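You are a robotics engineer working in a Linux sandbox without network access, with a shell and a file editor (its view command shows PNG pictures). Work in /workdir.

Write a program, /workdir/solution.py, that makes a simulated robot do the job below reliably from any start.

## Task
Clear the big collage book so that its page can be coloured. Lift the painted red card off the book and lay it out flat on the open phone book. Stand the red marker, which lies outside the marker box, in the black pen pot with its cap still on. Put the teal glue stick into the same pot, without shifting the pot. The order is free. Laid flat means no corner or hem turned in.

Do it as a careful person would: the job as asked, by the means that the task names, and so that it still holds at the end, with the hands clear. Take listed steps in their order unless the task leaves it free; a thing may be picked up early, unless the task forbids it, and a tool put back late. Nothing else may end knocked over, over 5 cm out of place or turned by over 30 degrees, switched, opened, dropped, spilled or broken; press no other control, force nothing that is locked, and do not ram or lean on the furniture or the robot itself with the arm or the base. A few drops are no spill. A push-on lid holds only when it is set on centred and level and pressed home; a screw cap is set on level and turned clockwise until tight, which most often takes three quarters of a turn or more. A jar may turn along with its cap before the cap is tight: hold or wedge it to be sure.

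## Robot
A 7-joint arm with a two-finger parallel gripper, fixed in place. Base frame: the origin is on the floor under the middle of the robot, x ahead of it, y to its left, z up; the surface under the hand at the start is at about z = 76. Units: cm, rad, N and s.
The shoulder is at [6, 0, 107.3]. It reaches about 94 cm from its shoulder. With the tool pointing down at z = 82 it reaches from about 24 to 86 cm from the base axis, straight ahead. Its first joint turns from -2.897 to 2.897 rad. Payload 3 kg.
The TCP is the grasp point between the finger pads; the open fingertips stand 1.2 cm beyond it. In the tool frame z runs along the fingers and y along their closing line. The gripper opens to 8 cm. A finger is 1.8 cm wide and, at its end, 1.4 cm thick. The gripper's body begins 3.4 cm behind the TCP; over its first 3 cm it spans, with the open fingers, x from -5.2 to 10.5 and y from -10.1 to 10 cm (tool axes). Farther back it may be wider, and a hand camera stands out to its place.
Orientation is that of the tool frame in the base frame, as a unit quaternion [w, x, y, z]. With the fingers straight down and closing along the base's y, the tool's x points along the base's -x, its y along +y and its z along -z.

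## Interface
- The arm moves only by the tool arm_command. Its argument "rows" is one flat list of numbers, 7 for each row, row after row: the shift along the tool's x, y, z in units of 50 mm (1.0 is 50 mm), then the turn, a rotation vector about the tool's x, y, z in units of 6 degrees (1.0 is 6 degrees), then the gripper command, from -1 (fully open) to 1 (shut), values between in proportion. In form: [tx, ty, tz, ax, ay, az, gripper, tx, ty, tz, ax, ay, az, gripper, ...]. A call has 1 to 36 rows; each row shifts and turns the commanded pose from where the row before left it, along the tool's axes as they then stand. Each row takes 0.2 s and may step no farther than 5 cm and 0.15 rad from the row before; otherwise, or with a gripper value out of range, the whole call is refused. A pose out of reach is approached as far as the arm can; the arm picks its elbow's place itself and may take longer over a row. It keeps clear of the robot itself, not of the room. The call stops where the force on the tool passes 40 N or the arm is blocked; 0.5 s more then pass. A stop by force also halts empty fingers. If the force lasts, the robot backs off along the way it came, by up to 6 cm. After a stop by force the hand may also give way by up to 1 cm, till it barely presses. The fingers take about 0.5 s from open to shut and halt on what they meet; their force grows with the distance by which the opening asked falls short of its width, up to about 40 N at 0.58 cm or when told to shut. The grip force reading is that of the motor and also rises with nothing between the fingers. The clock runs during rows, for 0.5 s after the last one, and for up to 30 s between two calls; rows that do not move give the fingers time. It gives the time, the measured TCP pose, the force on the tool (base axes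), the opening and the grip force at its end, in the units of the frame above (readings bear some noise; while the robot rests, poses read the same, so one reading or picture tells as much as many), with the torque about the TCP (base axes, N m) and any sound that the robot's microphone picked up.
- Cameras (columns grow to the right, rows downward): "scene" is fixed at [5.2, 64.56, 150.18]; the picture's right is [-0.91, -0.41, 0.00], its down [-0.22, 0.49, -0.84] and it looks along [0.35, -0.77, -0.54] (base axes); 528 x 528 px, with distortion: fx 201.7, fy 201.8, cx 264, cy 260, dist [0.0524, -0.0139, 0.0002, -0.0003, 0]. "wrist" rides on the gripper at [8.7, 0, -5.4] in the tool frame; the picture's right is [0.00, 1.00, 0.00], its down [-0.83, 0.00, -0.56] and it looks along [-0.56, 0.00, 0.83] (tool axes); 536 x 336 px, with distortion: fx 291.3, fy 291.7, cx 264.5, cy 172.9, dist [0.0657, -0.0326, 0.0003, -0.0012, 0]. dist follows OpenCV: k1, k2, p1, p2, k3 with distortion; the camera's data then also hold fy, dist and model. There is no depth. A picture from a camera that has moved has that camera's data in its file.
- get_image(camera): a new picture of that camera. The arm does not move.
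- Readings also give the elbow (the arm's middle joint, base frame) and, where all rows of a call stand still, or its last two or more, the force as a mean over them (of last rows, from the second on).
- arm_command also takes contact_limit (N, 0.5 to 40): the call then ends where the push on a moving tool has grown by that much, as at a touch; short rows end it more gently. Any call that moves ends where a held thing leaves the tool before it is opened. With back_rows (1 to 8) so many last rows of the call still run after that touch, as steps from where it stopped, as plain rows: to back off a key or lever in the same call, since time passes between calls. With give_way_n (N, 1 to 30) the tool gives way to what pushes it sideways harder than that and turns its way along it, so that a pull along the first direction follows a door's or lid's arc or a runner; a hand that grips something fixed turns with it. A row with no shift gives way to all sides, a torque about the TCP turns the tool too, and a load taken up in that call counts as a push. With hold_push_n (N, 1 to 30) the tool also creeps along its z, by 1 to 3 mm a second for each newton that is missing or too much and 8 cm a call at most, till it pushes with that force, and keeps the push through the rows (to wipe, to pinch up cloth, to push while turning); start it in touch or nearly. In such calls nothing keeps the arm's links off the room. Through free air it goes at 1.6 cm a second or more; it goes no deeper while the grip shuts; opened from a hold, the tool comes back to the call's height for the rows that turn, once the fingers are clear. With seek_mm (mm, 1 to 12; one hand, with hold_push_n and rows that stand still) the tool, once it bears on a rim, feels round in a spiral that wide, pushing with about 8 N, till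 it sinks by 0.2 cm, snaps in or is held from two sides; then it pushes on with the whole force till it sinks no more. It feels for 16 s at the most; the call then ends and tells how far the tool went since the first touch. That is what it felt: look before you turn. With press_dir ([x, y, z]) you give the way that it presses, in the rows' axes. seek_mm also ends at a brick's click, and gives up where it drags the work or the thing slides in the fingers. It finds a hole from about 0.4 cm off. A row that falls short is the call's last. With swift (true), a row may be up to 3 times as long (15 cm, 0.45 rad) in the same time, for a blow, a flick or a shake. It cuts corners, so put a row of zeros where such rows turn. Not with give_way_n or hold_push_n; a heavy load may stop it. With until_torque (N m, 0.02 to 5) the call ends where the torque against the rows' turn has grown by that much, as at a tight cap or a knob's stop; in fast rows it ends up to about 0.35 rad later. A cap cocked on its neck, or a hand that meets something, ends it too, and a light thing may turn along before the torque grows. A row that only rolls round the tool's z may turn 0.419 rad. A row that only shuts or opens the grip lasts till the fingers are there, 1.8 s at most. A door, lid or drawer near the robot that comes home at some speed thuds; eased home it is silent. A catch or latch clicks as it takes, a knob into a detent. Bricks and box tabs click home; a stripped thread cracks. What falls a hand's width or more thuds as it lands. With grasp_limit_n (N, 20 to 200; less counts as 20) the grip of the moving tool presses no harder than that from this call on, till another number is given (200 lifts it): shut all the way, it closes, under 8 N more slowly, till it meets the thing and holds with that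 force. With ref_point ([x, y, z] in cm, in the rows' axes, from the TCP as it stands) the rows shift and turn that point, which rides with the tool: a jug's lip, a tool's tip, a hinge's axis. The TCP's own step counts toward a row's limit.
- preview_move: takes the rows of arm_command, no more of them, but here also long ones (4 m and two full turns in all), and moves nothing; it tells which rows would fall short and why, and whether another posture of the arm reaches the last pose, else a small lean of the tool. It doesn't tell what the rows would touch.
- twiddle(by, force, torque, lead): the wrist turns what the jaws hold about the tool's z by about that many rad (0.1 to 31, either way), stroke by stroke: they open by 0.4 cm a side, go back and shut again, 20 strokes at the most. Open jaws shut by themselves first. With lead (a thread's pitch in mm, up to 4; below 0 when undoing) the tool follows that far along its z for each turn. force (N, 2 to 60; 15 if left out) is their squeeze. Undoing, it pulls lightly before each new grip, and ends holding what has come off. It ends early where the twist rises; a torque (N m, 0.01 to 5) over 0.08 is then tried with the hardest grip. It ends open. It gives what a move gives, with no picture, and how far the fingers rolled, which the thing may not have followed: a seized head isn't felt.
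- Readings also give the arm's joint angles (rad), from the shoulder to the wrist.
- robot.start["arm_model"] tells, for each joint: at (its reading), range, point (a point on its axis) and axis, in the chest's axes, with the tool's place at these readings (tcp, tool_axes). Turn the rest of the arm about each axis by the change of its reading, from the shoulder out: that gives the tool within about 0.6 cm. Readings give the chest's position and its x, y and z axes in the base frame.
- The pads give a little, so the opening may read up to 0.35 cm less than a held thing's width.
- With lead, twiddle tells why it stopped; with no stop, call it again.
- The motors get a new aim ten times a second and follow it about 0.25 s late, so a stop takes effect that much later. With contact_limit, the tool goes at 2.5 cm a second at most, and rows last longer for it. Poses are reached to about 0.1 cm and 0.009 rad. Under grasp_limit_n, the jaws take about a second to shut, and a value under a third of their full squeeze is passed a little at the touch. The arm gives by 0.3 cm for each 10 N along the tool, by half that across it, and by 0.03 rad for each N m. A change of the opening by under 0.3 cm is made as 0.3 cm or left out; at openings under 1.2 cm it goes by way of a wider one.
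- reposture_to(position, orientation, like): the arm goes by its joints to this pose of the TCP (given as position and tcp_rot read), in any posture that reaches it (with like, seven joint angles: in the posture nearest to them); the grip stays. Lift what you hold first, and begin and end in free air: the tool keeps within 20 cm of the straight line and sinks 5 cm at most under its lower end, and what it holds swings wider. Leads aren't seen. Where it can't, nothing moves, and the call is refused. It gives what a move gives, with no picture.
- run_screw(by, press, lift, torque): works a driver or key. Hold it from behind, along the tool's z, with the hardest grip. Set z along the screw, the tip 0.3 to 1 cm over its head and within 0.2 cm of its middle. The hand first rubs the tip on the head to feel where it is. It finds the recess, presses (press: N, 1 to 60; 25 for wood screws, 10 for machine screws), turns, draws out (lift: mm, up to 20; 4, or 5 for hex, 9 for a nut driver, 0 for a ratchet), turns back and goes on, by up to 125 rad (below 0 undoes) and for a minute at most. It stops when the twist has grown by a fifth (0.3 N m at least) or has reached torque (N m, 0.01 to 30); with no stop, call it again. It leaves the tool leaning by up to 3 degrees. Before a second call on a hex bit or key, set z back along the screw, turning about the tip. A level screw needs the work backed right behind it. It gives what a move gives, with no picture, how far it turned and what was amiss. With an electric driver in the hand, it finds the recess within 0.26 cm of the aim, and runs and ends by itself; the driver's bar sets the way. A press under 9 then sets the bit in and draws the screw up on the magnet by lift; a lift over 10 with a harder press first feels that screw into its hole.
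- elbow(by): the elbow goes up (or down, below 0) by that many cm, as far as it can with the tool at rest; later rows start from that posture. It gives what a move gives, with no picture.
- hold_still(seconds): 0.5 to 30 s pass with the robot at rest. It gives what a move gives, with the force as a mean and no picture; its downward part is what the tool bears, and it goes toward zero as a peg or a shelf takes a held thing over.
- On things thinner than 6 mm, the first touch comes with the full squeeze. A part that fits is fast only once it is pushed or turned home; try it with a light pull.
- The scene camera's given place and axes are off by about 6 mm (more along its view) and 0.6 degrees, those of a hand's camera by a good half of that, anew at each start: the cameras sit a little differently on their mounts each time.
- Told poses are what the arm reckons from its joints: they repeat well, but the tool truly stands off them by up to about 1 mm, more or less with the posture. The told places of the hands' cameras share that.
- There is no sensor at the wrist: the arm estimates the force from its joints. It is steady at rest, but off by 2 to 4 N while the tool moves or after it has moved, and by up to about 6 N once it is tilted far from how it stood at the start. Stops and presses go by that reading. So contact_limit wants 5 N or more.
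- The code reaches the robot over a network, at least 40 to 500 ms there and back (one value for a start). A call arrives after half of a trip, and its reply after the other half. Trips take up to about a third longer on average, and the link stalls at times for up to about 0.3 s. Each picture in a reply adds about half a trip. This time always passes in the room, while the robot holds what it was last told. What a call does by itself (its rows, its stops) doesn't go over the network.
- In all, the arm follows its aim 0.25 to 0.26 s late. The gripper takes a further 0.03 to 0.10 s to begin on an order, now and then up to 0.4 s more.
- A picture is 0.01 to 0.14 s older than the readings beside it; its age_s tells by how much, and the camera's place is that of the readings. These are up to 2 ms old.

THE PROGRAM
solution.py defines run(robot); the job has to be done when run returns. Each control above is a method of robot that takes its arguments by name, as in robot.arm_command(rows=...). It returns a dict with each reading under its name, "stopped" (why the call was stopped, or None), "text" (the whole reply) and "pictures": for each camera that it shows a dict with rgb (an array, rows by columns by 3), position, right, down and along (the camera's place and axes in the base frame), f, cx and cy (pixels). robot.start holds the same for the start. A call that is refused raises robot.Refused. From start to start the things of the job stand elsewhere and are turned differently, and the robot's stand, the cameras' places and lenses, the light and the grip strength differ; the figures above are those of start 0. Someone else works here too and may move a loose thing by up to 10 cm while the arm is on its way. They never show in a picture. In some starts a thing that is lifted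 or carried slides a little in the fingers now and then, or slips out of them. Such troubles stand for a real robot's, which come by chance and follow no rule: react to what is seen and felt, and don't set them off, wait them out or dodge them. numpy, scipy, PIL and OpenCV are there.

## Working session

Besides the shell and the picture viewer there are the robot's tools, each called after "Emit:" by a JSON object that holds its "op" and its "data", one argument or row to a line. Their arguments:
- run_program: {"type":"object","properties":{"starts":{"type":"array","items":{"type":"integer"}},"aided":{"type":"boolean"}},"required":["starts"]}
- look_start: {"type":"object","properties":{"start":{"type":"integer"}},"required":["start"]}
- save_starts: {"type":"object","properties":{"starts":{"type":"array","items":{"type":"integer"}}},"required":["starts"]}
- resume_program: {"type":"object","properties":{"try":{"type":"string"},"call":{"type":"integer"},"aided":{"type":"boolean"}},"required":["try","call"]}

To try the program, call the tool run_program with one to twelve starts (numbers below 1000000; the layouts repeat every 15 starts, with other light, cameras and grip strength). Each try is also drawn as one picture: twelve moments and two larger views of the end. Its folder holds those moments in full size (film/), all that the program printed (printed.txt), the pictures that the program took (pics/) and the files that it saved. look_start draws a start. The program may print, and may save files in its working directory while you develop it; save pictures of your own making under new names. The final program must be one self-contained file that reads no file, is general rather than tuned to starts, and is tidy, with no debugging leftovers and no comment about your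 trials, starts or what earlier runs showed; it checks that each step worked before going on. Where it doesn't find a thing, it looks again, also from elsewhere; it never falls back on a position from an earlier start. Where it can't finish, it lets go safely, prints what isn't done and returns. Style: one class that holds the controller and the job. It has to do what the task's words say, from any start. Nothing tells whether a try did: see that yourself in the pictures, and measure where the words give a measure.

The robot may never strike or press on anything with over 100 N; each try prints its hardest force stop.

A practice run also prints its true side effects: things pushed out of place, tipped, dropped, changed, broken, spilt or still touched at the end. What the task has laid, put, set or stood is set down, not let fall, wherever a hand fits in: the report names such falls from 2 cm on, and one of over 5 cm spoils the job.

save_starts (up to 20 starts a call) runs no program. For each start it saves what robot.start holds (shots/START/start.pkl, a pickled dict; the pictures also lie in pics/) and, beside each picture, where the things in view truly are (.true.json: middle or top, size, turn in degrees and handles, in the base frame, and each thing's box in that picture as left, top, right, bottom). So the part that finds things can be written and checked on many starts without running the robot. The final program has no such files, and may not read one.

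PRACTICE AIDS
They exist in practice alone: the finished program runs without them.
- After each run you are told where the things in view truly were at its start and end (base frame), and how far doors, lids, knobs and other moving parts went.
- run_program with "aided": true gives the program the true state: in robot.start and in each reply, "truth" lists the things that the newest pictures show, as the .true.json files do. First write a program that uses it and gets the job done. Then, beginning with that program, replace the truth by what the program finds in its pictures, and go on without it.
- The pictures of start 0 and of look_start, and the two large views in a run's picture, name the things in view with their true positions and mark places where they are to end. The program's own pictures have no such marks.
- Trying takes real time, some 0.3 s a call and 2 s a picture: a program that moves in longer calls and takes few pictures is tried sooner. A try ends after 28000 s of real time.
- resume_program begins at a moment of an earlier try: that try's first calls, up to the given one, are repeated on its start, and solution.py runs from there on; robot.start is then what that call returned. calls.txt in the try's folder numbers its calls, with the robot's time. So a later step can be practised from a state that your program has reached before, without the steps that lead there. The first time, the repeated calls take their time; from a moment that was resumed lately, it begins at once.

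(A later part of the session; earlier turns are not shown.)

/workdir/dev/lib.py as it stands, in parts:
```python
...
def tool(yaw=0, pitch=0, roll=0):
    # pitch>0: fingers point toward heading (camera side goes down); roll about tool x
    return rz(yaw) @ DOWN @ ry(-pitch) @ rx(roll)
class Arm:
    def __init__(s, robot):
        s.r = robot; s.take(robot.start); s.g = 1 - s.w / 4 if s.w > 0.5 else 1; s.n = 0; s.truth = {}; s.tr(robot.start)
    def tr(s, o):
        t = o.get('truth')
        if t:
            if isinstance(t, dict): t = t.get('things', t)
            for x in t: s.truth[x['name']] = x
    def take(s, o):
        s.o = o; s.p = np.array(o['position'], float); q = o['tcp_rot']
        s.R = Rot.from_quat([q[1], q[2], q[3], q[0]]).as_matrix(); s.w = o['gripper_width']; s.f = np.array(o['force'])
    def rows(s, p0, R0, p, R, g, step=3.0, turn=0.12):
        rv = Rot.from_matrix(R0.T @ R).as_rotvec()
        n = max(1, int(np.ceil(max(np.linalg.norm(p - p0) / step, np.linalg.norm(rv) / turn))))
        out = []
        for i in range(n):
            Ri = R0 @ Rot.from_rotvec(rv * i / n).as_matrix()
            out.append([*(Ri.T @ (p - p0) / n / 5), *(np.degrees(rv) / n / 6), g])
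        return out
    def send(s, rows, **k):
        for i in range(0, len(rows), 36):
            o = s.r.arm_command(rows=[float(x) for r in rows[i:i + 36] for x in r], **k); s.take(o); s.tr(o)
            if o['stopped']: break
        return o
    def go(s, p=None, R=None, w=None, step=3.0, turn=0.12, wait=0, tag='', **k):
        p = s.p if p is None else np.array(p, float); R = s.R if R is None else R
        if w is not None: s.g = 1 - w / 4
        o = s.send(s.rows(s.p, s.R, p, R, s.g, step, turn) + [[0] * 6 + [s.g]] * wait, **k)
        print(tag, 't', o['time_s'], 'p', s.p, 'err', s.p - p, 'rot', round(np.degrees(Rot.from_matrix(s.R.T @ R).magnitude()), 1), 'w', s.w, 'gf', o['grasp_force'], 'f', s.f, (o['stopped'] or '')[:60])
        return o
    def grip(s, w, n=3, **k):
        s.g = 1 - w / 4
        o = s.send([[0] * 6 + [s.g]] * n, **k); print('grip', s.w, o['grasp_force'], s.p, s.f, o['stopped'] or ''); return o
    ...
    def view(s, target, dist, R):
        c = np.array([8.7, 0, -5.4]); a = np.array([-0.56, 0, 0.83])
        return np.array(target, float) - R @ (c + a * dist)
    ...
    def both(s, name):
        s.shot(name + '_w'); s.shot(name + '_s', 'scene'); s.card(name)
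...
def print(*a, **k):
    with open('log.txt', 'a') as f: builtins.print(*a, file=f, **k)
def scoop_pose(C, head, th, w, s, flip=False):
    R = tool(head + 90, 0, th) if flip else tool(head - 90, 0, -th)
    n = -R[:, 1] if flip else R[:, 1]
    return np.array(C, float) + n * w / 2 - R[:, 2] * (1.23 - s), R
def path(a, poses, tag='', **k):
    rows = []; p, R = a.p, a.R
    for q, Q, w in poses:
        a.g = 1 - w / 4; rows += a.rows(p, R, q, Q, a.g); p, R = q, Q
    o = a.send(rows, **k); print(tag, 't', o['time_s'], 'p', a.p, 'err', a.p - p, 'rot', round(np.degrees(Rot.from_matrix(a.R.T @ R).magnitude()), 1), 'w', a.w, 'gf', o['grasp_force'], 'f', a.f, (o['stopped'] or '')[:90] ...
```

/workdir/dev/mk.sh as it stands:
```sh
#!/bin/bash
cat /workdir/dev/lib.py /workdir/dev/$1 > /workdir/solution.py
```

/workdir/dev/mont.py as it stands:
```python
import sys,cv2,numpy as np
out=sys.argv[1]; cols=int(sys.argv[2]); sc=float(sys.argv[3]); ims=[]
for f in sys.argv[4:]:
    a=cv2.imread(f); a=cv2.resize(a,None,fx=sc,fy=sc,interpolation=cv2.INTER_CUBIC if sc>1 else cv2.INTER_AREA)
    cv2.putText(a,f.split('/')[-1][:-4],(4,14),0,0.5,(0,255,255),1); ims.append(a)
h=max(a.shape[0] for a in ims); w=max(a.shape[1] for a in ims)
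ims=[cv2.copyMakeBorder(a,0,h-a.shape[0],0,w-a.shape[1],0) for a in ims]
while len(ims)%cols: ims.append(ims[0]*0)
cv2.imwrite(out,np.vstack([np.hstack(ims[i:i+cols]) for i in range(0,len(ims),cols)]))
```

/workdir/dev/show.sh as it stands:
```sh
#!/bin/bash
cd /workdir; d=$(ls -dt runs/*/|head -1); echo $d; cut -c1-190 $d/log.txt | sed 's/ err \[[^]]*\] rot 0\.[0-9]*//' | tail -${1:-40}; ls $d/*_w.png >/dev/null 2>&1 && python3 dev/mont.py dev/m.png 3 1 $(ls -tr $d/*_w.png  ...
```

View /workdir/dev/m.png

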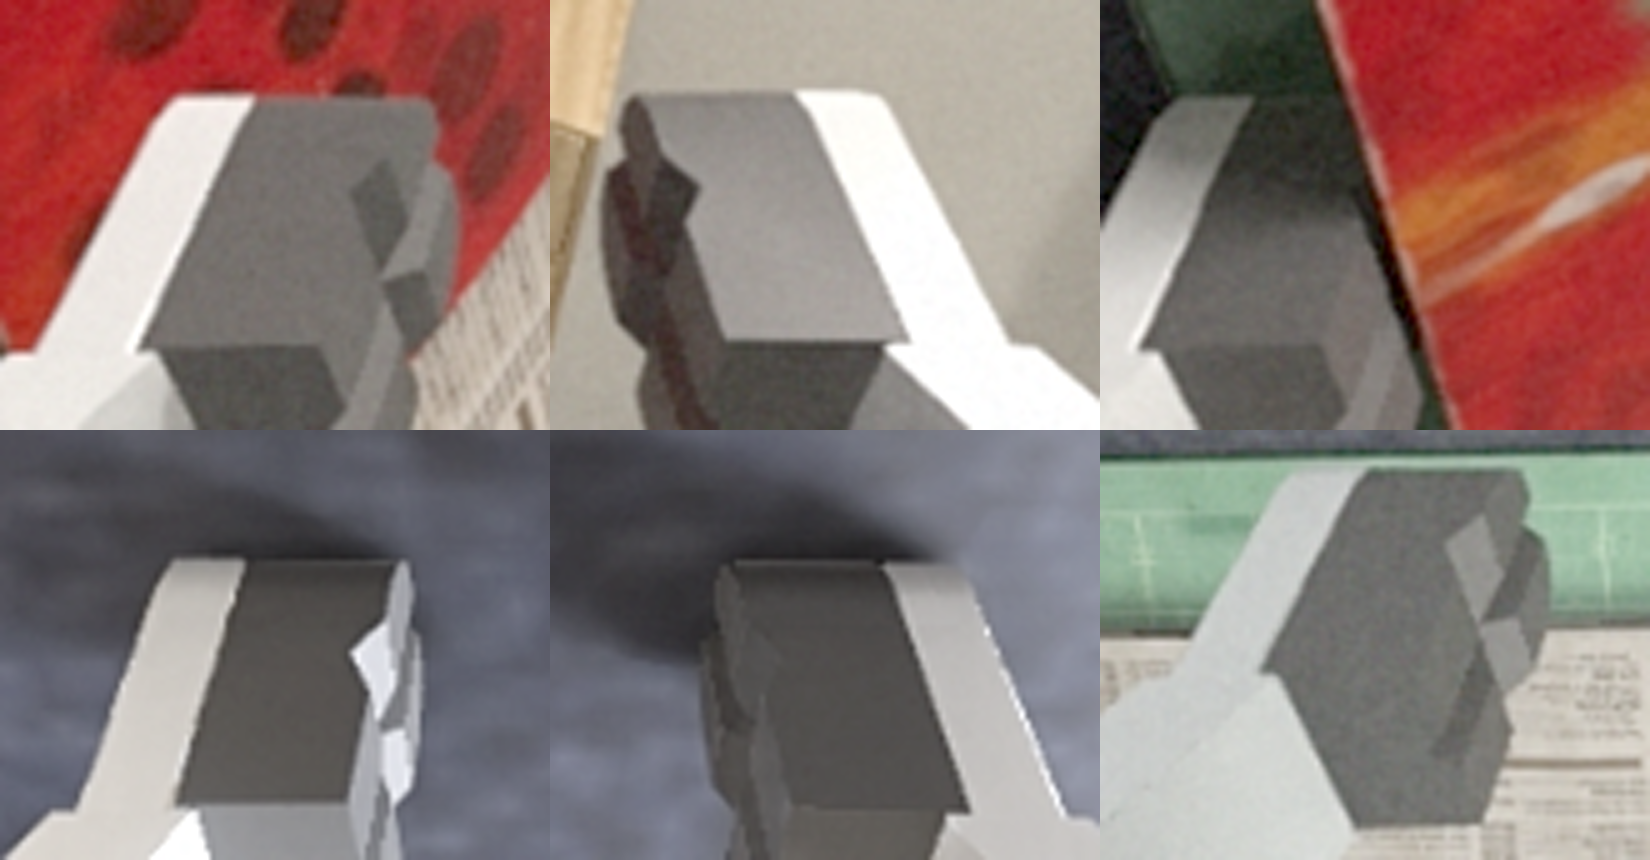

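```bash
cd /workdir; cat > dev/e9.py <<'E'
def run(robot):
    a = Arm(robot); a.g = -1
    E = np.array([47.8, 35, 77.95]); s = 0.85; w = 8; th = 52
    p, R = scoop_pose(E + [-1.2, 0, 5], 0, th, w, s); a.go(p, R, w=w)
    p, R = scoop_pose(E + [-1.2, 0, 0.2], 0, th, w, s); a.go(p, R, step=0.5); a.go(p - [0, 0, 1], R, contact_limit=5, step=0.08); print('touch', a.p - p); a.both('a')
    p0 = a.p.copy()
    a.go(p0 + [1.4, 0, 0.05], R, step=0.3); a.both('b')
    E = a.p - R[:, 1] * 4 + R[:, 2] * (1.23 - s); print(E)
    def arc(phi): return E + [14.2 - 14.2 * np.cos(np.radians(phi)), 0, 14.2 * np.sin(np.radians(phi))]
    for n, f0, f1 in [('c', 0, 2), ('d', 2, 5), ('e', 5, 10)]:
        path(a, [(*scoop_pose(arc(f), 0, th + f * 1.9, w, s), w) for f in np.linspace(f0, f1, 3)[1:]]); a.both(n)
    a.grip(0); a.both('f')
    a.go(a.p + [0, 0, 4], step=0.5); a.both('g')
    a.go(a.p + [0, 0, 8], step=0.7); a.both('h')
E
dev/mk.sh e9.py
```

```text
(no output)
```

Emit:
{"op": "resume_program", "data": {
  "try": "runs/009_start10",
  "call": 22,
  "aided": true
}}

```text
start 10: the program ran to its end; ended at 52 s after 26 calls; force stops 1, the hardest at 40 N; side effects: none; picture: runs/011_start10/film.png
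truly, at the start (base frame, cm): painted red card middle [65.0, 38.2, 78.2], its own corners [[57.9, 48.1, 78.1], [58.0, 28.1, 78.1], [72.2, 28.3, 78.1], [72.0, 48.2, 78.1]], 100% lying open; open phone book top [65.1, 14.6, 77.0], turned -90.0 degrees; red marker middle [42.0, 55.0, 76.9], turned -87.0 degrees; pot top [35.3, 18.2, 76.4], turned 5.0 degrees; teal glue stick middle [83.6, 23.8, 77.3], turned 153.0 degrees; pen pot middle [35.3, 18.2, 80.9], turned 5.0 degrees; cap of the green marker middle [52.6, 50.9, 79.0], turned -179.0 degrees; cap of the blue marker middle [54.4, 51.0, 79.0], turned 0.0 degrees; cap of the orange marker middle [56.2, 51.0, 79.0], turned 1.0 degrees; tuck flap of the marker box middle [61.0, 46.2, 78.8], turned to 94.0 degrees (shut 0.0, open 90.0); cap of the purple marker middle [58.2, 51.0, 79.0], turned -179.0 degrees; cap of the brown marker middle [60.0, 51.1, 79.0], turned 0.0 degrees; cap of the red marker middle [47.1, 55.0, 77.1], turned -87.0 degrees; lid of the marker box middle [61.0, 47.9, 78.4], turned to 74.0 degrees (shut 0.0, open 180.0); green marker middle [52.5, 56.0, 78.9], turned -179.0 degrees; cap of the pink marker middle [61.8, 51.1, 79.0], turned 1.0 degrees
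truly, at the end (base frame, cm): painted red card middle [54.9, 34.9, 78.2], its own corners [[47.8, 44.9, 77.9], [47.8, 25.0, 77.9], [62.0, 25.0, 78.0], [62.0, 44.9, 78.1]], 100% lying open; open phone book top [65.1, 14.6, 77.0], turned -90.0 degrees; red marker middle [42.0, 55.0, 76.9], turned -87.0 degrees; teal glue stick middle [83.6, 23.8, 77.3], turned 153.0 degrees; pen pot middle [35.3, 18.2, 80.9], turned 5.0 degrees; cap of the green marker middle [52.5, 50.9, 79.0], turned -179.0 degrees; cap of the blue marker middle [54.5, 51.0, 79.0], turned 0.0 degrees; cap of the orange marker middle [56.1, 51.0, 79.0], turned 1.0 degrees; tuck flap of the marker box middle [61.0, 46.2, 78.8], turned to 94.0 degrees (shut 0.0, open 90.0); cap of the purple marker middle [58.2, 51.0, 79.0], turned -179.0 degrees; lid of the marker box middle [61.0, 47.9, 78.4], turned to 74.0 degrees (shut 0.0, open 180.0); quilt page of the glue book middle [65.6, 38.6, 78.1], turned to -0.0 degrees (shut 0.0, open 180.0); cap of the brown marker middle [60.1, 51.1, 79.0], turned 0.0 degrees; big glue book middle [66.2, 38.7, 77.1], turned -90.0 degrees; cap of the pink marker middle [61.7, 51.1, 79.0], turned 1.0 degrees; cap of the red marker middle [47.1, 55.0, 77.1], turned -87.0 degrees
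truly, parts that move: tuck flap of the marker box turns from 0 (shut) to 90 (open) degrees: 94 at the start, 94 to 94 on the way, 94 at the end; lid of the marker box turns from 0 (shut) to 180 (open) degrees: 74 at the start, 74 to 74 on the way, 74 at the end; quilt page of the glue book turns from 0 (shut) to 180 (open) degrees: -0 at the start, -0 to -0 on the way, -0 at the end; second page of the glue book turns from 0 (shut) to 180 (open) degrees: -0 at the start, -0 to -0 on the way, -0 at the end; third page of the glue book turns from 0 (shut) to 180 (open) degrees: -0 at the start, -0 to -0 on the way, -0 at the end
```

```bash
cd /workdir; dev/show.sh
```

```text
runs/011_start10/
 t 36.2 p [48.62 35.14 86.37] w 8.0 gf 0.0 f [-3.2  2.7 -1.5] 
 t 38.8 p [48.84 34.95 81.48] w 8.0 gf 0.0 f [-4.1  0.6 -0.4] 
 t 40.6 p [48.8  34.97 81.26] w 8.0 gf 0.0 f [-0.1 -0.1  2.3] stopped in row 7: the force on the tool changed by as much a
touch [ 0.04 -0.03 -0.28]
   card a [54.9, 34.9, 78.2] [[47.8, 44.9, 77.9], [47.8, 25.0, 77.9], [62.0, 25.0, 78.0], [62.0, 44.9, 78.1]] top 78.4 open 1.0
 t 41.4 p [48.77 34.97 81.24] w 8.0 gf 0.1 f [-3.   1.  -1.2] stopped in row 1: the force on the tool passed its limit at 
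   card b [54.9, 34.9, 78.2] [[47.8, 44.9, 77.9], [47.8, 25.0, 77.9], [62.0, 25.0, 78.0], [62.0, 44.9, 78.1]] top 78.4 open 1.0
[46.61 34.97 77.85]
 t 42.5 p [48.59 34.98 81.95] w 8.0 gf 0.3 f [-3.2  1.5 -1.7] 
   card c [54.9, 34.9, 78.2] [[47.8, 44.9, 77.9], [47.8, 25.0, 77.9], [62.0, 25.0, 78.0], [62.0, 44.9, 78.1]] top 78.4 open 1.0
 t 43.6 p [48.17 35.   82.79] w 8.0 gf 0.1 f [-3.7  1.5 -1.9] 
   card d [54.9, 34.9, 78.2] [[47.8, 44.9, 77.9], [47.8, 25.0, 77.9], [62.0, 25.0, 78.0], [62.0, 44.9, 78.1]] top 78.4 open 1.0
 t 44.8 p [47.88 34.97 83.74] err [ 0.11  0.   -0.49] rot 3.8 w 8.0 gf 0.1 f [-3.8  1.6 -1. ] stopped in row 2: the arm was blocked; the commanded pose is now the measured one
   card e [54.9, 34.9, 78.2] [[47.8, 44.9, 77.9], [47.8, 25.0, 77.9], [62.0, 25.0, 78.0], [62.0, 44.9, 78.1]] top 78.4 open 1.0
grip 0.0 20.2 [47.89 34.97 83.76] [-1.8  1.7  0.3] 
   card f [54.9, 34.9, 78.2] [[47.8, 44.9, 77.9], [47.8, 25.0, 77.9], [62.0, 25.0, 78.0], [62.0, 44.9, 78.1]] top 78.4 open 1.0
 t 48.9 p [48.01 34.9  87.77] w 0.0 gf 20.3 f [-4.1  1.1 -0.7] 
   card g [54.9, 34.9, 78.2] [[47.8, 44.9, 77.9], [47.8, 25.0, 77.9], [62.0, 25.0, 78.0], [62.0, 44.9, 78.1]] top 78.4 open 1.0
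 t 52.0 p [47.93 34.95 95.67] w 0.0 gf 20.5 f [-3.9  1.4 -2.4] 
   card h [54.9, 34.9, 78.2] [[47.8, 44.9, 77.9], [47.8, 25.0, 77.9], [62.0, 25.0, 78.0], [62.0, 44.9, 78.1]] top 78.4 open 1.0
```

View /workdir/dev/m.png

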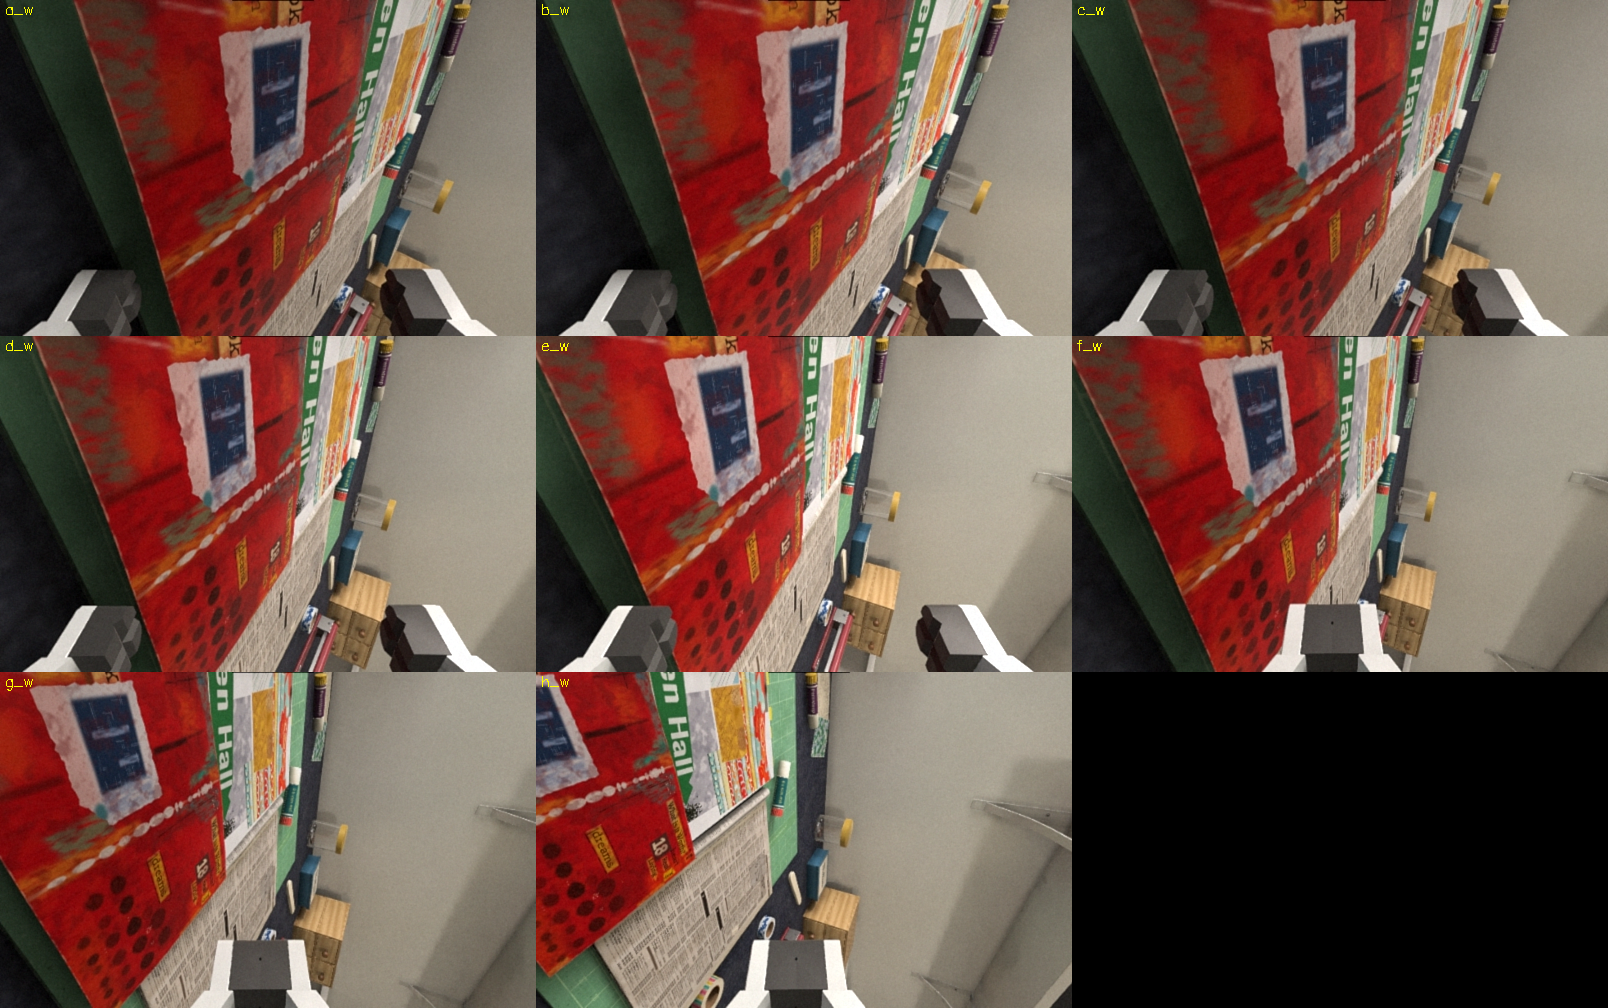

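```bash
cd /workdir; python3 - <<'E'
s=open('dev/lib.py').read()
s=s.replace("s.r = robot; s.take(robot.start);","s.r = robot; s.take(robot.start); s.cp, s.cR = s.p.copy(), s.R.copy();")
s=s.replace("""s.take(o); s.tr(o)
            if o['stopped']: break""","""s.take(o); s.tr(o)
            for r in rows[i:i + 36]:
                s.cp = s.cp + s.cR @ np.array(r[:3]) * 5; s.cR = s.cR @ Rot.from_rotvec(np.radians(np.array(r[3:6]) * 6)).as_matrix()
            if o['stopped'] or 'hold_push_n' in k: s.cp, s.cR = s.p.copy(), s.R.copy()
            if o['stopped']: break""")
s=s.replace("o = s.send(s.rows(s.p, s.R, p, R, s.g","o = s.send(s.rows(s.cp, s.cR, p, R, s.g").replace("rows = []; p, R = a.p, a.R","rows = []; p, R = a.cp, a.cR")
s=s.replace("R = s.R if R is None else R","R = s.cR if R is None else R").replace("p = s.p if p is None","p = s.cp if p is None")
open('dev/lib.py','w').write(s)
E
cat > dev/e9.py <<'E'
def run(robot):
    a = Arm(robot); a.g = -1
    print(robot.preview_move(rows=[0,0,-0.2,0,0,0,-1]))
    E = np.array([47.8, 35, 77.95]); s = 0.8; w = 8; th = 51
    p, R = scoop_pose(E + [-1.2, 0, 5], 0, th, w, s); a.go(p, R, w=w)
    p, R = scoop_pose(E + [-1.2, 0, 0], 0, th, w, s); a.go(p, R, step=0.5)
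    E[0] += 0.2
    p, R = scoop_pose(E, 0, th, w, s); a.go(p, R, step=0.3); a.both('b')
    def arc(phi): return E + [14.2 - 14.2 * np.cos(np.radians(phi)), 0, 14.2 * np.sin(np.radians(phi))]
    for n, f0, f1 in [('c', 0, 2), ('d', 2, 5), ('e', 5, 10)]:
        path(a, [(*scoop_pose(arc(f), 0, th + f * 1.5, w, s), w) for f in np.linspace(f0, f1, 3)[1:]]); a.both(n)
    a.grip(0); a.both('f')
    a.go(a.p + [0, 0, 12], step=0.7); a.both('h')
E
dev/mk.sh e9.py
```

```text
(no output)
```

Emit:
{"op": "resume_program", "data": {
  "try": "runs/009_start10",
  "call": 22,
  "aided": true
}}

```text
start 10: the program ran to its end; ended at 50 s after 21 calls; force stops 0; side effects: red card is still touched; picture: runs/012_start10/film.png
truly, at the start (base frame, cm): painted red card middle [65.0, 38.2, 78.2], its own corners [[57.9, 48.1, 78.1], [58.0, 28.1, 78.1], [72.2, 28.3, 78.1], [72.0, 48.2, 78.1]], 100% lying open; open phone book top [65.1, 14.6, 77.0], turned -90.0 degrees; red marker middle [42.0, 55.0, 76.9], turned -87.0 degrees; pot top [35.3, 18.2, 76.4], turned 5.0 degrees; teal glue stick middle [83.6, 23.8, 77.3], turned 153.0 degrees; pen pot middle [35.3, 18.2, 80.9], turned 5.0 degrees; cap of the green marker middle [52.6, 50.9, 79.0], turned -179.0 degrees; cap of the blue marker middle [54.4, 51.0, 79.0], turned 0.0 degrees; cap of the orange marker middle [56.2, 51.0, 79.0], turned 1.0 degrees; tuck flap of the marker box middle [61.0, 46.2, 78.8], turned to 94.0 degrees (shut 0.0, open 90.0); cap of the purple marker middle [58.2, 51.0, 79.0], turned -179.0 degrees; cap of the brown marker middle [60.0, 51.1, 79.0], turned 0.0 degrees; cap of the red marker middle [47.1, 55.0, 77.1], turned -87.0 degrees; lid of the marker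 box middle [61.0, 47.9, 78.4], turned to 74.0 degrees (shut 0.0, open 180.0); green marker middle [52.5, 56.0, 78.9], turned -179.0 degrees; cap of the pink marker middle [61.8, 51.1, 79.0], turned 1.0 degrees
truly, at the end (base frame, cm): painted red card middle [56.0, 34.8, 91.9], its own corners [[50.1, 44.8, 95.7], [50.1, 24.9, 95.8], [61.6, 24.8, 87.6], [61.5, 44.8, 87.3]], 87% lying open; open phone book top [65.1, 14.6, 77.0], turned -90.0 degrees; red marker middle [42.0, 55.0, 76.9], turned -87.0 degrees; pen pot middle [35.3, 18.2, 80.9], turned 5.0 degrees; cap of the green marker middle [52.5, 50.9, 79.0], turned -179.0 degrees; cap of the blue marker middle [54.5, 51.0, 79.0], turned 0.0 degrees; tuck flap of the marker box middle [61.0, 46.2, 78.8], turned to 94.0 degrees (shut 0.0, open 90.0); cap of the orange marker middle [56.1, 51.0, 79.0], turned 1.0 degrees; cap of the purple marker middle [58.2, 51.0, 79.0], turned -179.0 degrees; quilt page of the glue book middle [65.6, 38.6, 78.1], turned to -0.0 degrees (shut 0.0, open 180.0); second page of the glue book middle [65.6, 38.6, 78.0], turned to -0.0 degrees (shut 0.0, open 180.0); lid of the marker box middle [61.0, 47.9, 78.4], turned to 74.1 degrees (shut 0.0, open 180.0); third page of the glue book middle [65.6, 38.6, 77.9], turned to -0.0 degrees (shut 0.0, open 180.0); cap of the brown marker middle [60.1, 51.1, 79.0], turned 0.0 degrees; big glue book middle [66.2, 38.7, 77.1], turned -90.0 degrees; cap of the pink marker middle [61.7, 51.1, 79.0], turned 1.0 degrees
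truly, parts that move: tuck flap of the marker box turns from 0 (shut) to 90 (open) degrees: 94 at the start, 94 to 94 on the way, 94 at the end; lid of the marker box turns from 0 (shut) to 180 (open) degrees: 74 at the start, 74 to 74.1 on the way, 74.1 at the end; quilt page of the glue book turns from 0 (shut) to 180 (open) degrees: -0 at the start, -0 to -0 on the way, -0 at the end; second page of the glue book turns from 0 (shut) to 180 (open) degrees: -0 at the start, -0 to -0 on the way, -0 at the end; third page of the glue book turns from 0 (shut) to 180 (open) degrees: -0 at the start, -0 to -0 on the way, -0 at the end
```

```bash
cd /workdir; dev/show.sh; head -1 $(ls -dt runs/*/|head -1)/log.txt | cut -c1-700
```

```text
runs/012_start10/
{'stopped': None, 'text': 'every row is in reach', 'every row is in reach': '', 'truth': [{'name': 'painted red card', 'centre': [54.9, 34.9, 78.2], 'corners': [[62.0, 25.0, 78.0], [62.0, 44
 t 36.2 p [48.73 35.13 86.34] w 8.0 gf 0.0 f [-3.5  1.9 -0.7] 
 t 39.0 p [48.72 35.17 81.33] w 8.0 gf 0.0 f [-2.5  2.  -0.8] 
 t 40.5 p [50.13 35.15 81.32] w 8.0 gf 0.0 f [-3.5  0.6 -1. ] 
   card b [54.9, 34.9, 78.2] [[47.8, 44.9, 77.9], [47.8, 25.0, 77.9], [62.0, 25.0, 78.0], [62.0, 44.9, 78.1]] top 78.4 open 1.0
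 t 41.6 p [50.01 35.18 81.99] w 8.0 gf 0.1 f [-2.4  1.2 -1.2] 
   card c [55.2, 34.9, 78.3] [[48.0, 44.8, 78.2], [48.1, 24.9, 78.0], [62.3, 24.9, 78.0], [62.2, 44.9, 78.1]] top 78.6 open 1.0
 t 42.8 p [49.81 35.16 82.84] w 8.0 gf 0.3 f [-2.4  1.2 -2. ] 
   card d [55.3, 34.9, 78.5] [[48.1, 44.8, 78.6], [48.2, 24.9, 78.5], [62.4, 24.9, 78.0], [62.3, 44.9, 78.1]] top 79.2 open 1.0
 t 43.9 p [49.42 35.18 84.32] w 8.0 gf 0.1 f [-2.6  0.3 -2.5] 
   card e [55.4, 34.9, 79.2] [[48.3, 44.8, 79.8], [48.3, 24.9, 79.8], [62.4, 24.9, 78.0], [62.3, 44.9, 78.1]] top 80.4 open 1.0
grip 0.16 26.2 [49.41 35.18 84.3 ] [-2.5  0.8 -2.8] 
   card f [56.5, 34.8, 80.9] [[49.9, 44.8, 83.4], [49.8, 24.8, 83.4], [62.9, 24.8, 78.0], [63.1, 44.8, 78.1]] top 84.0 open 0.96
 t 49.9 p [49.52 35.23 96.23] w 0.16 gf 25.8 f [-4.   1.6 -1.5] 
   card h [56.0, 34.8, 91.9] [[50.1, 44.8, 95.7], [50.1, 24.9, 95.8], [61.6, 24.8, 87.5], [61.5, 44.8, 87.3]] top 96.0 open 0.87
{'stopped': None, 'text': 'every row is in reach', 'every row is in reach': '', 'truth': [{'name': 'painted red card', 'centre': [54.9, 34.9, 78.2], 'corners': [[62.0, 25.0, 78.0], [62.0, 44.9, 78.1], [47.8, 44.9, 77.9], [47.8, 25.0, 77.9]], 'top_z': 78.4, 'own_corners': [[47.8, 44.9, 77.9], [47.8, 25.0, 77.9], [62.0, 25.0, 78.0], [62.0, 44.9, 78.1]], 'lies_open': 1.0}, {'name': 'open phone book', 'top': [65.1, 14.6, 77.0], 'size': [17.6, 26.0], 'yaw': -90.0}, {'name': 'red marker', 'centre': [42.0, 55.0, 76.9], 'size': [1.5, 1.5, 12.9], 'yaw': -87.0, 'tilt': 89, 'foot_top_z': [75.8, 78.1]}, {'name': 'pot', 'top': [35.3, 18.2, 76.4], 'size': [5.5, 5.5], 'yaw': 5.0}, {'name': 'teal glue stick
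```

View /workdir/dev/m.png

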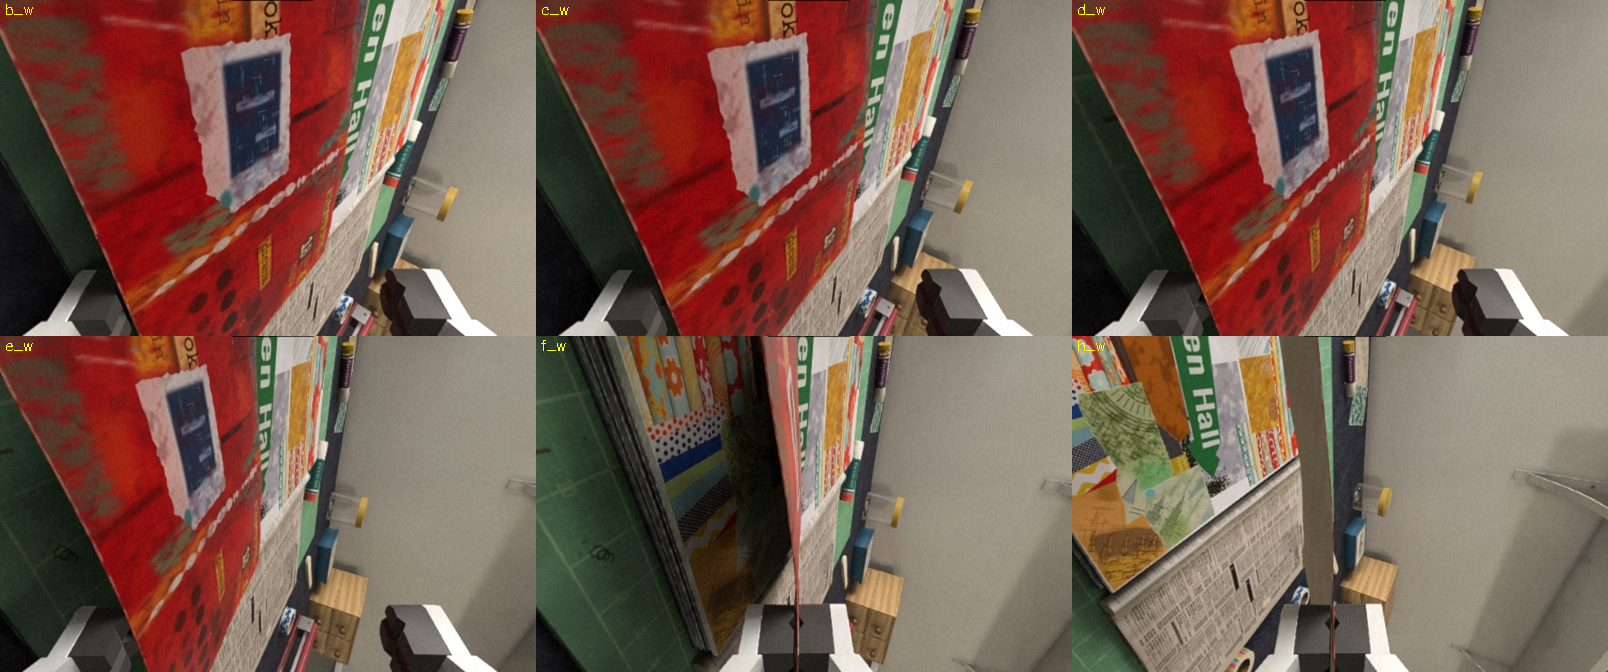

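```bash
cd /workdir; tail -3 runs/012_start10/calls.txt; cat > dev/e10.py <<'E'
def run(robot):
    a = Arm(robot); a.g = 1; print(robot.start['joint angles'])
    p0 = a.p.copy(); p1 = np.array([65.1, 9.6, 90])
    path(a, [(p0 + (p1 - p0) * t + [0, 0, 3 * np.sin(np.pi * t)], tool(-90 + 90 * t, 0, -66), 0) for t in np.linspace(0, 1, 25)[1:]]); a.both('a'); print(a.o['joint angles'])
    a.go([65.1, 9.6, 86.5], step=0.5); a.both('b')
    a.go([65.1, 9.2, 84.8], tool(0, 0, -60), step=0.3); a.both('c')
    a.send([[0] * 6 + [g] for g in np.linspace(1, -1, 10)]); a.g = -1; a.both('d')
    a.go([65.1, 10.2, 81.95], tool(0, 0, -42), step=0.3); a.both('e')
    a.go(a.cp + [0, -2, 0], step=0.3); a.both('f'); print(a.o['joint angles'])
    a.go(a.cp + [0, 0, 8]); a.go(a.view([65, 16, 77], 30, tool(0, -20)), tool(0, -20)); a.both('g')
E
dev/mk.sh e10.py
```

```text
41 49.9 s arm_command
42 49.9 s get_image
43 50.0 s get_image
```

Emit:
{"op": "resume_program", "data": {
  "try": "runs/012_start10",
  "call": 41,
  "aided": true
}}

```text
start 10: the program ran to its end; ended at 66 s after 22 calls; force stops 0; side effects: none; picture: runs/013_start10/film.png
truly, at the start (base frame, cm): painted red card middle [65.0, 38.2, 78.2], its own corners [[57.9, 48.1, 78.1], [58.0, 28.1, 78.1], [72.2, 28.3, 78.1], [72.0, 48.2, 78.1]], 100% lying open; open phone book top [65.1, 14.6, 77.0], turned -90.0 degrees; red marker middle [42.0, 55.0, 76.9], turned -87.0 degrees; pot top [35.3, 18.2, 76.4], turned 5.0 degrees; teal glue stick middle [83.6, 23.8, 77.3], turned 153.0 degrees; pen pot middle [35.3, 18.2, 80.9], turned 5.0 degrees; cap of the green marker middle [52.6, 50.9, 79.0], turned -179.0 degrees; cap of the blue marker middle [54.4, 51.0, 79.0], turned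 0.0 degrees; cap of the orange marker middle [56.2, 51.0, 79.0], turned 1.0 degrees; tuck flap of the marker box middle [61.0, 46.2, 78.8], turned to 94.0 degrees (shut 0.0, open 90.0); cap of the purple marker middle [58.2, 51.0, 79.0], turned -179.0 degrees; cap of the brown marker middle [60.0, 51.1, 79.0], turned 0.0 degrees; cap of the red marker middle [47.1, 55.0, 77.1], turned -87.0 degrees; lid of the marker box middle [61.0, 47.9, 78.4], turned to 74.0 degrees (shut 0.0, open 180.0); green marker middle [52.5, 56.0, 78.9], turned -179.0 degrees; cap of the pink marker middle [61.8, 51.1, 79.0], turned 1.0 degrees
truly, at the end (base frame, cm): painted red card middle [53.4, 32.6, 78.1], its own corners [[44.5, 41.1, 77.9], [48.3, 21.5, 77.6], [62.2, 24.2, 77.9], [58.4, 43.8, 78.1]], 100% lying open; open phone book top [65.1, 14.6, 77.0], turned -90.0 degrees; red marker middle [42.0, 55.0, 76.9], turned -87.0 degrees; pot top [35.3, 18.2, 76.4], turned 5.0 degrees; teal glue stick middle [83.6, 23.8, 77.3], turned 153.0 degrees; pen pot middle [35.3, 18.2, 80.9], turned 5.0 degrees; quilt page of the glue book middle [65.6, 38.6, 78.1], turned to -0.0 degrees (shut 0.0, open 180.0); tuck flap of the marker box middle [61.0, 46.2, 78.8], turned to 94.0 degrees (shut 0.0, open 90.0); big glue book middle [66.2, 38.7, 77.1], turned -90.0 degrees; lid of the marker box middle [61.0, 47.9, 78.4], turned to 74.1 degrees (shut 0.0, open 180.0); cap of the orange marker middle [56.1, 51.0, 79.0], turned 1.0 degrees; cap of the purple marker middle [58.2, 51.0, 79.0], turned -179.0 degrees; cap of the blue marker middle [54.5, 51.0, 79.0], turned 0.0 degrees; cap of the brown marker middle [60.1, 51.1, 79.0], turned 0.0 degrees; cap of the green marker middle [52.5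, 50.9, 79.0], turned -179.0 degrees; cap of the pink marker middle [61.7, 51.1, 79.0], turned 1.0 degrees
truly, parts that move: tuck flap of the marker box turns from 0 (shut) to 90 (open) degrees: 94 at the start, 94 to 94 on the way, 94 at the end; lid of the marker box turns from 0 (shut) to 180 (open) degrees: 74 at the start, 74 to 74.1 on the way, 74.1 at the end; quilt page of the glue book turns from 0 (shut) to 180 (open) degrees: -0 at the start, -0 to -0 on the way, -0 at the end; second page of the glue book turns from 0 (shut) to 180 (open) degrees: -0 at the start, -0 to -0 on the way, -0 at the end; third page of the glue book turns from 0 (shut) to 180 (open) degrees: -0 at the start, -0 to -0 on the way, -0 at the end
```

```bash
cd /workdir; dev/show.sh
```

```text
runs/013_start10/
[2.054, 0.89, -1.019, 2.379, 1.276, -0.407, 1.641]
 t 51.0 p [50.8  33.18 96.6 ] err [-14.3   23.58   6.6 ] rot 82.8 w 0.16 gf 25.9 f [-2.2  1.3 -1.4] 
   card a [57.3, 33.6, 92.2] [[50.2, 42.8, 96.0], [52.7, 23.0, 96.3], [64.1, 24.3, 88.0], [61.5, 44.1, 87.5]] top 96.4 open 0.86
[1.97, 0.784, -1.073, 2.56, 0.637, -0.571, 2.065]
 t 52.6 p [50.73 33.37 95.2 ] err [-14.37  23.77   8.7 ] rot 83.3 w 0.16 gf 25.8 f [-3.3  1.3 -1.5] 
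   card b [57.2, 33.7, 90.8] [[50.2, 43.0, 94.6], [52.5, 23.1, 95.0], [63.9, 24.3, 86.6], [61.5, 44.1, 86.1]] top 95.1 open 0.85
 t 54.5 p [50.32 33.28 93.55] err [-14.78  24.08   8.75] rot 83.2 w 0.16 gf 26.0 f [-2.3  2.1 -0.1] 
   card c [56.4, 33.6, 88.6] [[49.7, 42.9, 92.8], [52.0, 23.1, 93.2], [62.7, 24.2, 83.8], [60.2, 44.0, 83.4]] top 93.3 open 0.8
   card d [53.4, 32.6, 78.1] [[44.5, 41.1, 77.9], [48.3, 21.5, 77.6], [62.2, 24.2, 77.9], [58.4, 43.8, 78.1]] top 78.4 open 1.0
 t 60.3 p [51.32 33.4  90.65] err [-13.78  23.2    8.7 ] rot 83.2 w 7.97 gf 0.1 f [-2.   0.7 -1.6] 
   card e [53.4, 32.6, 78.1] [[44.5, 41.1, 77.9], [48.3, 21.5, 77.6], [62.2, 24.2, 77.9], [58.4, 43.8, 78.1]] top 78.4 open 1.0
 t 62.4 p [49.36 33.11 90.7 ] err [-15.74  24.91   8.75] rot 83.2 w 7.97 gf 0.1 f [-1.7  2.4 -1.2] 
   card f [53.4, 32.6, 78.1] [[44.5, 41.1, 77.9], [48.3, 21.5, 77.6], [62.2, 24.2, 77.9], [58.4, 43.8, 78.1]] top 78.4 open 1.0
[1.831, 0.545, -0.923, 2.499, 0.789, -0.22, 1.721]
 t 63.9 p [49.34 33.29 98.7 ] err [-15.76  25.09   8.75] rot 83.2 w 7.97 gf 0.1 f [-2.7  1.1 -1. ] 
 t 65.8 p [ 57.08  35.22 106.8 ] err [-6.98 19.22  8.71] rot 83.1 w 7.97 gf 0.1 f [-2.1  1.   0.7] 
   card g [53.4, 32.6, 78.1] [[44.5, 41.1, 77.9], [48.3, 21.5, 77.6], [62.2, 24.2, 77.9], [58.4, 43.8, 78.1]] top 78.4 open 1.0
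```

View /workdir/dev/m.png

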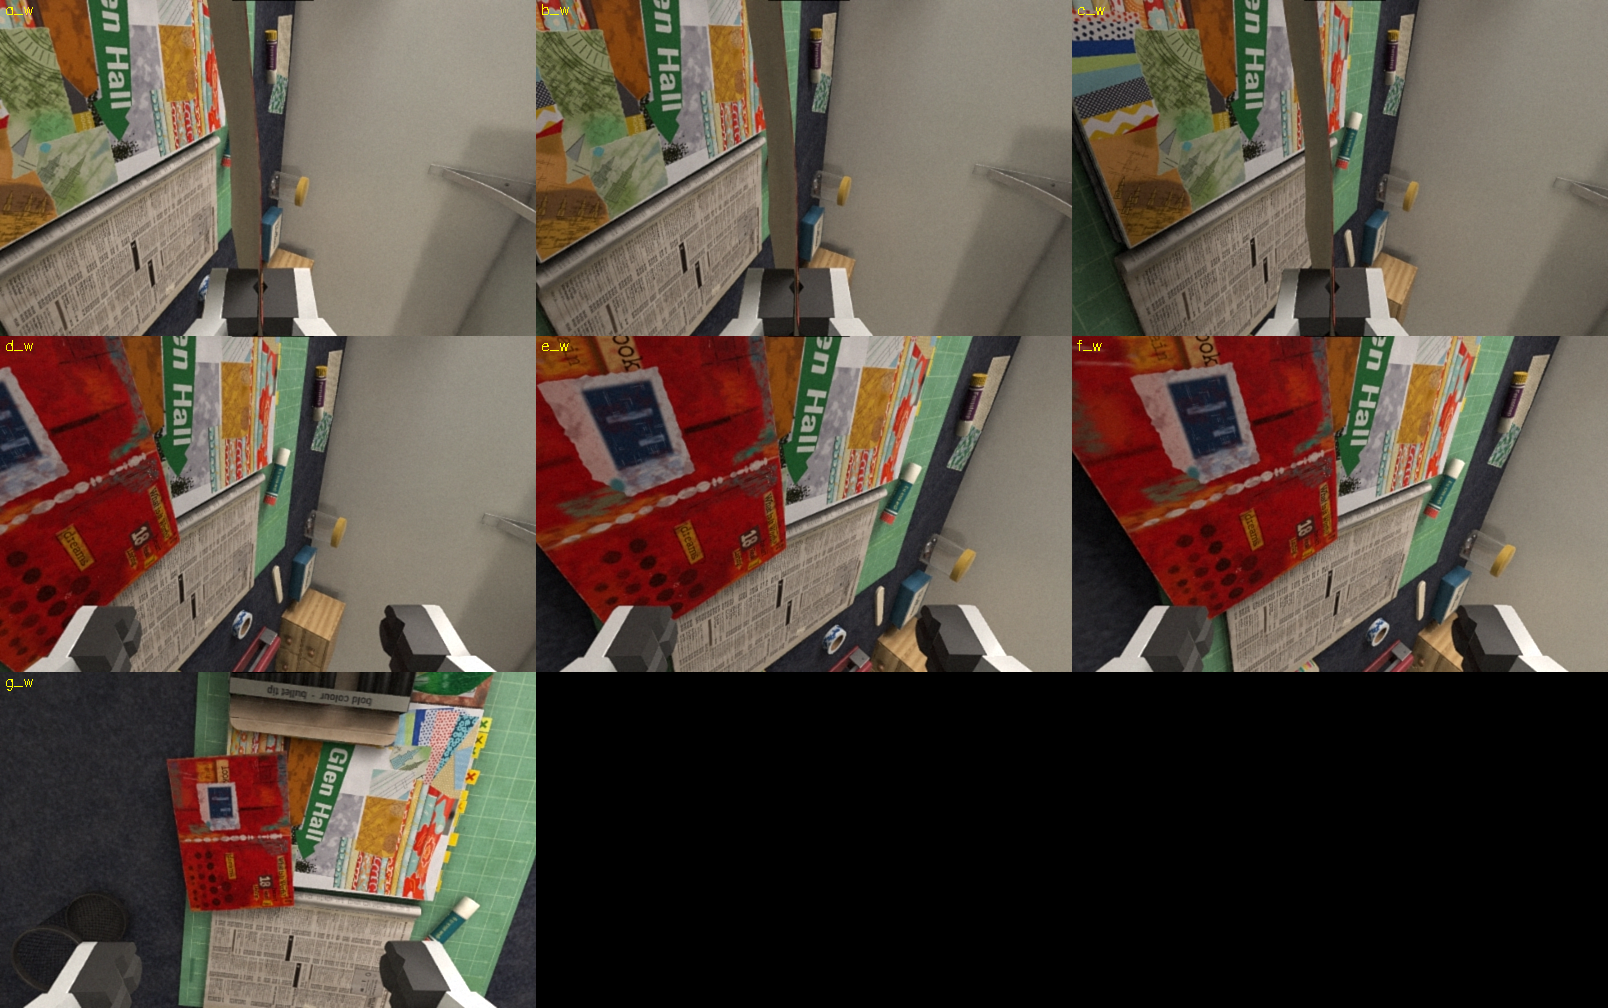

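```bash
cd /workdir; cat > dev/kin.py <<'E'
import pickle, numpy as np
from scipy.spatial.transform import Rotation as Rot
from scipy.optimize import least_squares
exec(open('/workdir/dev/lib.py').read().split('import builtins')[0])
def scoop_pose(C, head, th, w, s, flip=False):
    R = tool(head + 90, 0, th) if flip else tool(head - 90, 0, -th)
    n = -R[:, 1] if flip else R[:, 1]
    return np.array(C, float) + n * w / 2 - R[:, 2] * (1.23 - s), R
M = pickle.load(open('/workdir/shots/0/start.pkl','rb'))['arm_model']
AT, RNG, PT, AX = (np.array(M[k]) for k in ('at','range','point','axis')); AX /= np.linalg.norm(AX,axis=1)[:,None]
PT = PT + [0,0,107.3]; TCP = np.array(M['tcp']) + [0,0,107.3]; TA = np.array(M['tool_axes']).T
K = np.array([np.cross(np.eye(3), a) for a in AX])
def fk(q):
    R = np.eye(3); t = np.zeros(3); P=[]; A=[]
    for i in range(7):
        P.append(R@PT[i]+t); A.append(R@AX[i]); d=q[i]-AT[i]
        Ri = np.eye(3)+np.sin(d)*K[i]+(1-np.cos(d))*K[i]@K[i]
        t = t + R@(PT[i]-Ri@PT[i]); R = R@Ri
    p=R@TCP+t; P=np.array(P); A=np.array(A)
    return p, R@TA, np.vstack([np.cross(A,p-P).T/30, A.T]), P
def ik(p,R,q,it=150):
    q=np.array(q,float)
    for k in range(it):
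        pp,RR,J,P=fk(q); e=np.r_[(p-pp)/30, Rot.from_matrix(R@RR.T).as_rotvec()]
        Ji=J.T@np.linalg.inv(J@J.T+1e-4*np.eye(6))
        lo=q-RNG[:,0]; hi=RNG[:,1]-q
        g=np.exp(-lo/0.15)-np.exp(-hi/0.15)+0.02*(RNG.mean(1)-q)
        dq=Ji@e+(np.eye(7)-Ji@J)@g*(0.3 if k<it-15 else 0); dq*=min(1,0.25/np.abs(dq).max()); q=q+dq
    return q, np.linalg.norm(e), np.minimum(q-RNG[:,0],RNG[:,1]-q)
def best(p,R,n=6):
    out=[]
    for j3 in (-1.2,-0.5,0,0.5,1.2):
      az=np.arctan2(p[1],p[0]-6)
      for j7 in (-2.3,0.7):
        q,e,m=ik(p,R,[az-j3,0.3,j3,2.0,0,1.0,j7])
        if e<3e-3: out.append((m.min(),int(m.argmin())+1,q))
    out.sort(key=lambda t:-t[0]); return out
if __name__=='__main__':
    print(fk([2.054, 0.89, -1.019, 2.379, 1.276, -0.407, 1.641])[:2])
    for x,y in [(48,35),(53,20),(48,28),(48,45)]:
      for head in (0,25):
        for flip in (0,1):
          s=f'{x},{y} head {head} flip {flip}: '
          for th,z in ((51,78),(58,79),(66,80.4)):
            o=best(*scoop_pose([x,y,z],head,th,8,.8,flip))
            s+=f' | {th}: '+(f'{o[0][0]:.2f} j{o[0][1]}' if o else 'none')
          print(s, o[0][2] if o else '')
E
python3 dev/kin.py
```

```text
(array([49.51, 35.25, 96.24]), array([[-0.  ,  0.41,  0.91],
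       [ 1.  , -0.  ,  0.  ],
       [ 0.01,  0.91, -0.41]]))
48,35 head 0 flip 0:  | 51: 0.81 j4 | 58: 0.76 j4 | 66: 0.70 j4 [ 1.12  0.44 -0.27  2.33 -2.07  0.84 -1.88]
48,35 head 0 flip 1:  | 51: 0.79 j4 | 58: 0.75 j4 | 66: 0.70 j4 [ 0.95  0.42 -0.09  2.34 -2.09  0.9   1.23]
48,35 head 25 flip 0:  | 51: 0.27 j5 | 58: 0.17 j5 | 66: 0.12 j5 [ 0.89  0.38 -0.13  2.39 -2.74  0.79 -1.68]
48,35 head 25 flip 1:  | 51: 0.29 j5 | 58: 0.18 j5 | 66: 0.12 j5 [ 0.58  0.38  0.16  2.4  -2.74  0.84  1.36]
53,20 head 0 flip 0:  | 51: 0.40 j5 | 58: 0.35 j5 | 66: 0.34 j5 [ 0.84  0.35 -0.31  2.49 -2.52  0.83 -1.68]
53,20 head 0 flip 1:  | 51: 0.41 j5 | 58: 0.35 j5 | 66: 0.33 j5 [ 0.54  0.33 -0.03  2.5  -2.53  0.88  1.39]
53,20 head 25 flip 0:  | 51: 0.08 j5 | 58: -0.08 j5 | 66: -0.23 j5 [ 0.62  0.32 -0.21  2.52  3.09  0.85 -1.48]
53,20 head 25 flip 1:  | 51: 0.10 j5 | 58: -0.07 j5 | 66: -0.27 j5 [-1.28  1.56  1.15  2.51 -3.13  0.8  -0.06]
48,28 head 0 flip 0:  | 51: 0.65 j5 | 58: 0.62 j4 | 66: 0.55 j4 [ 1.02  0.35 -0.26  2.48 -2.24  0.87 -1.78]
48,28 head 0 flip 1:  | 51: 0.65 j5 | 58: 0.60 j4 | 66: 0.55 j4 [ 0.81  0.34 -0.06  2.49 -2.26  0.92  1.32]
48,28 head 25 flip 0:  | 51: 0.13 j5 | 58: 0.01 j5 | 66: -0.05 j5 [ 0.81  0.31 -0.17  2.54 -2.91  0.85 -1.59]
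48,28 head 25 flip 1:  | 51: 0.16 j5 | 58: 0.02 j5 | 66: -0.05 j5 [ 0.51  0.31  0.11  2.54 -2.91  0.87  1.46]
48,45 head 0 flip 0:  | 51: 1.03 j4 | 58: 0.99 j4 | 66: 0.95 j4 [ 1.25  0.58 -0.29  2.08 -1.83  0.81 -2.04]
48,45 head 0 flip 1:  | 51: 1.03 j4 | 58: 0.99 j4 | 66: 0.95 j4 [ 1.18  0.57 -0.22  2.08 -1.85  0.84  1.09]
48,45 head 25 flip 0:  | 51: 0.52 j5 | 58: 0.41 j5 | 66: 0.35 j5 [ 1.09  0.53 -0.21  2.14 -2.51  0.69 -1.78]
48,45 head 25 flip 1:  | 51: 0.52 j5 | 58: 0.41 j5 | 66: 0.34 j5 [ 0.76  0.51  0.12  2.17 -2.53  0.77  1.23]
```

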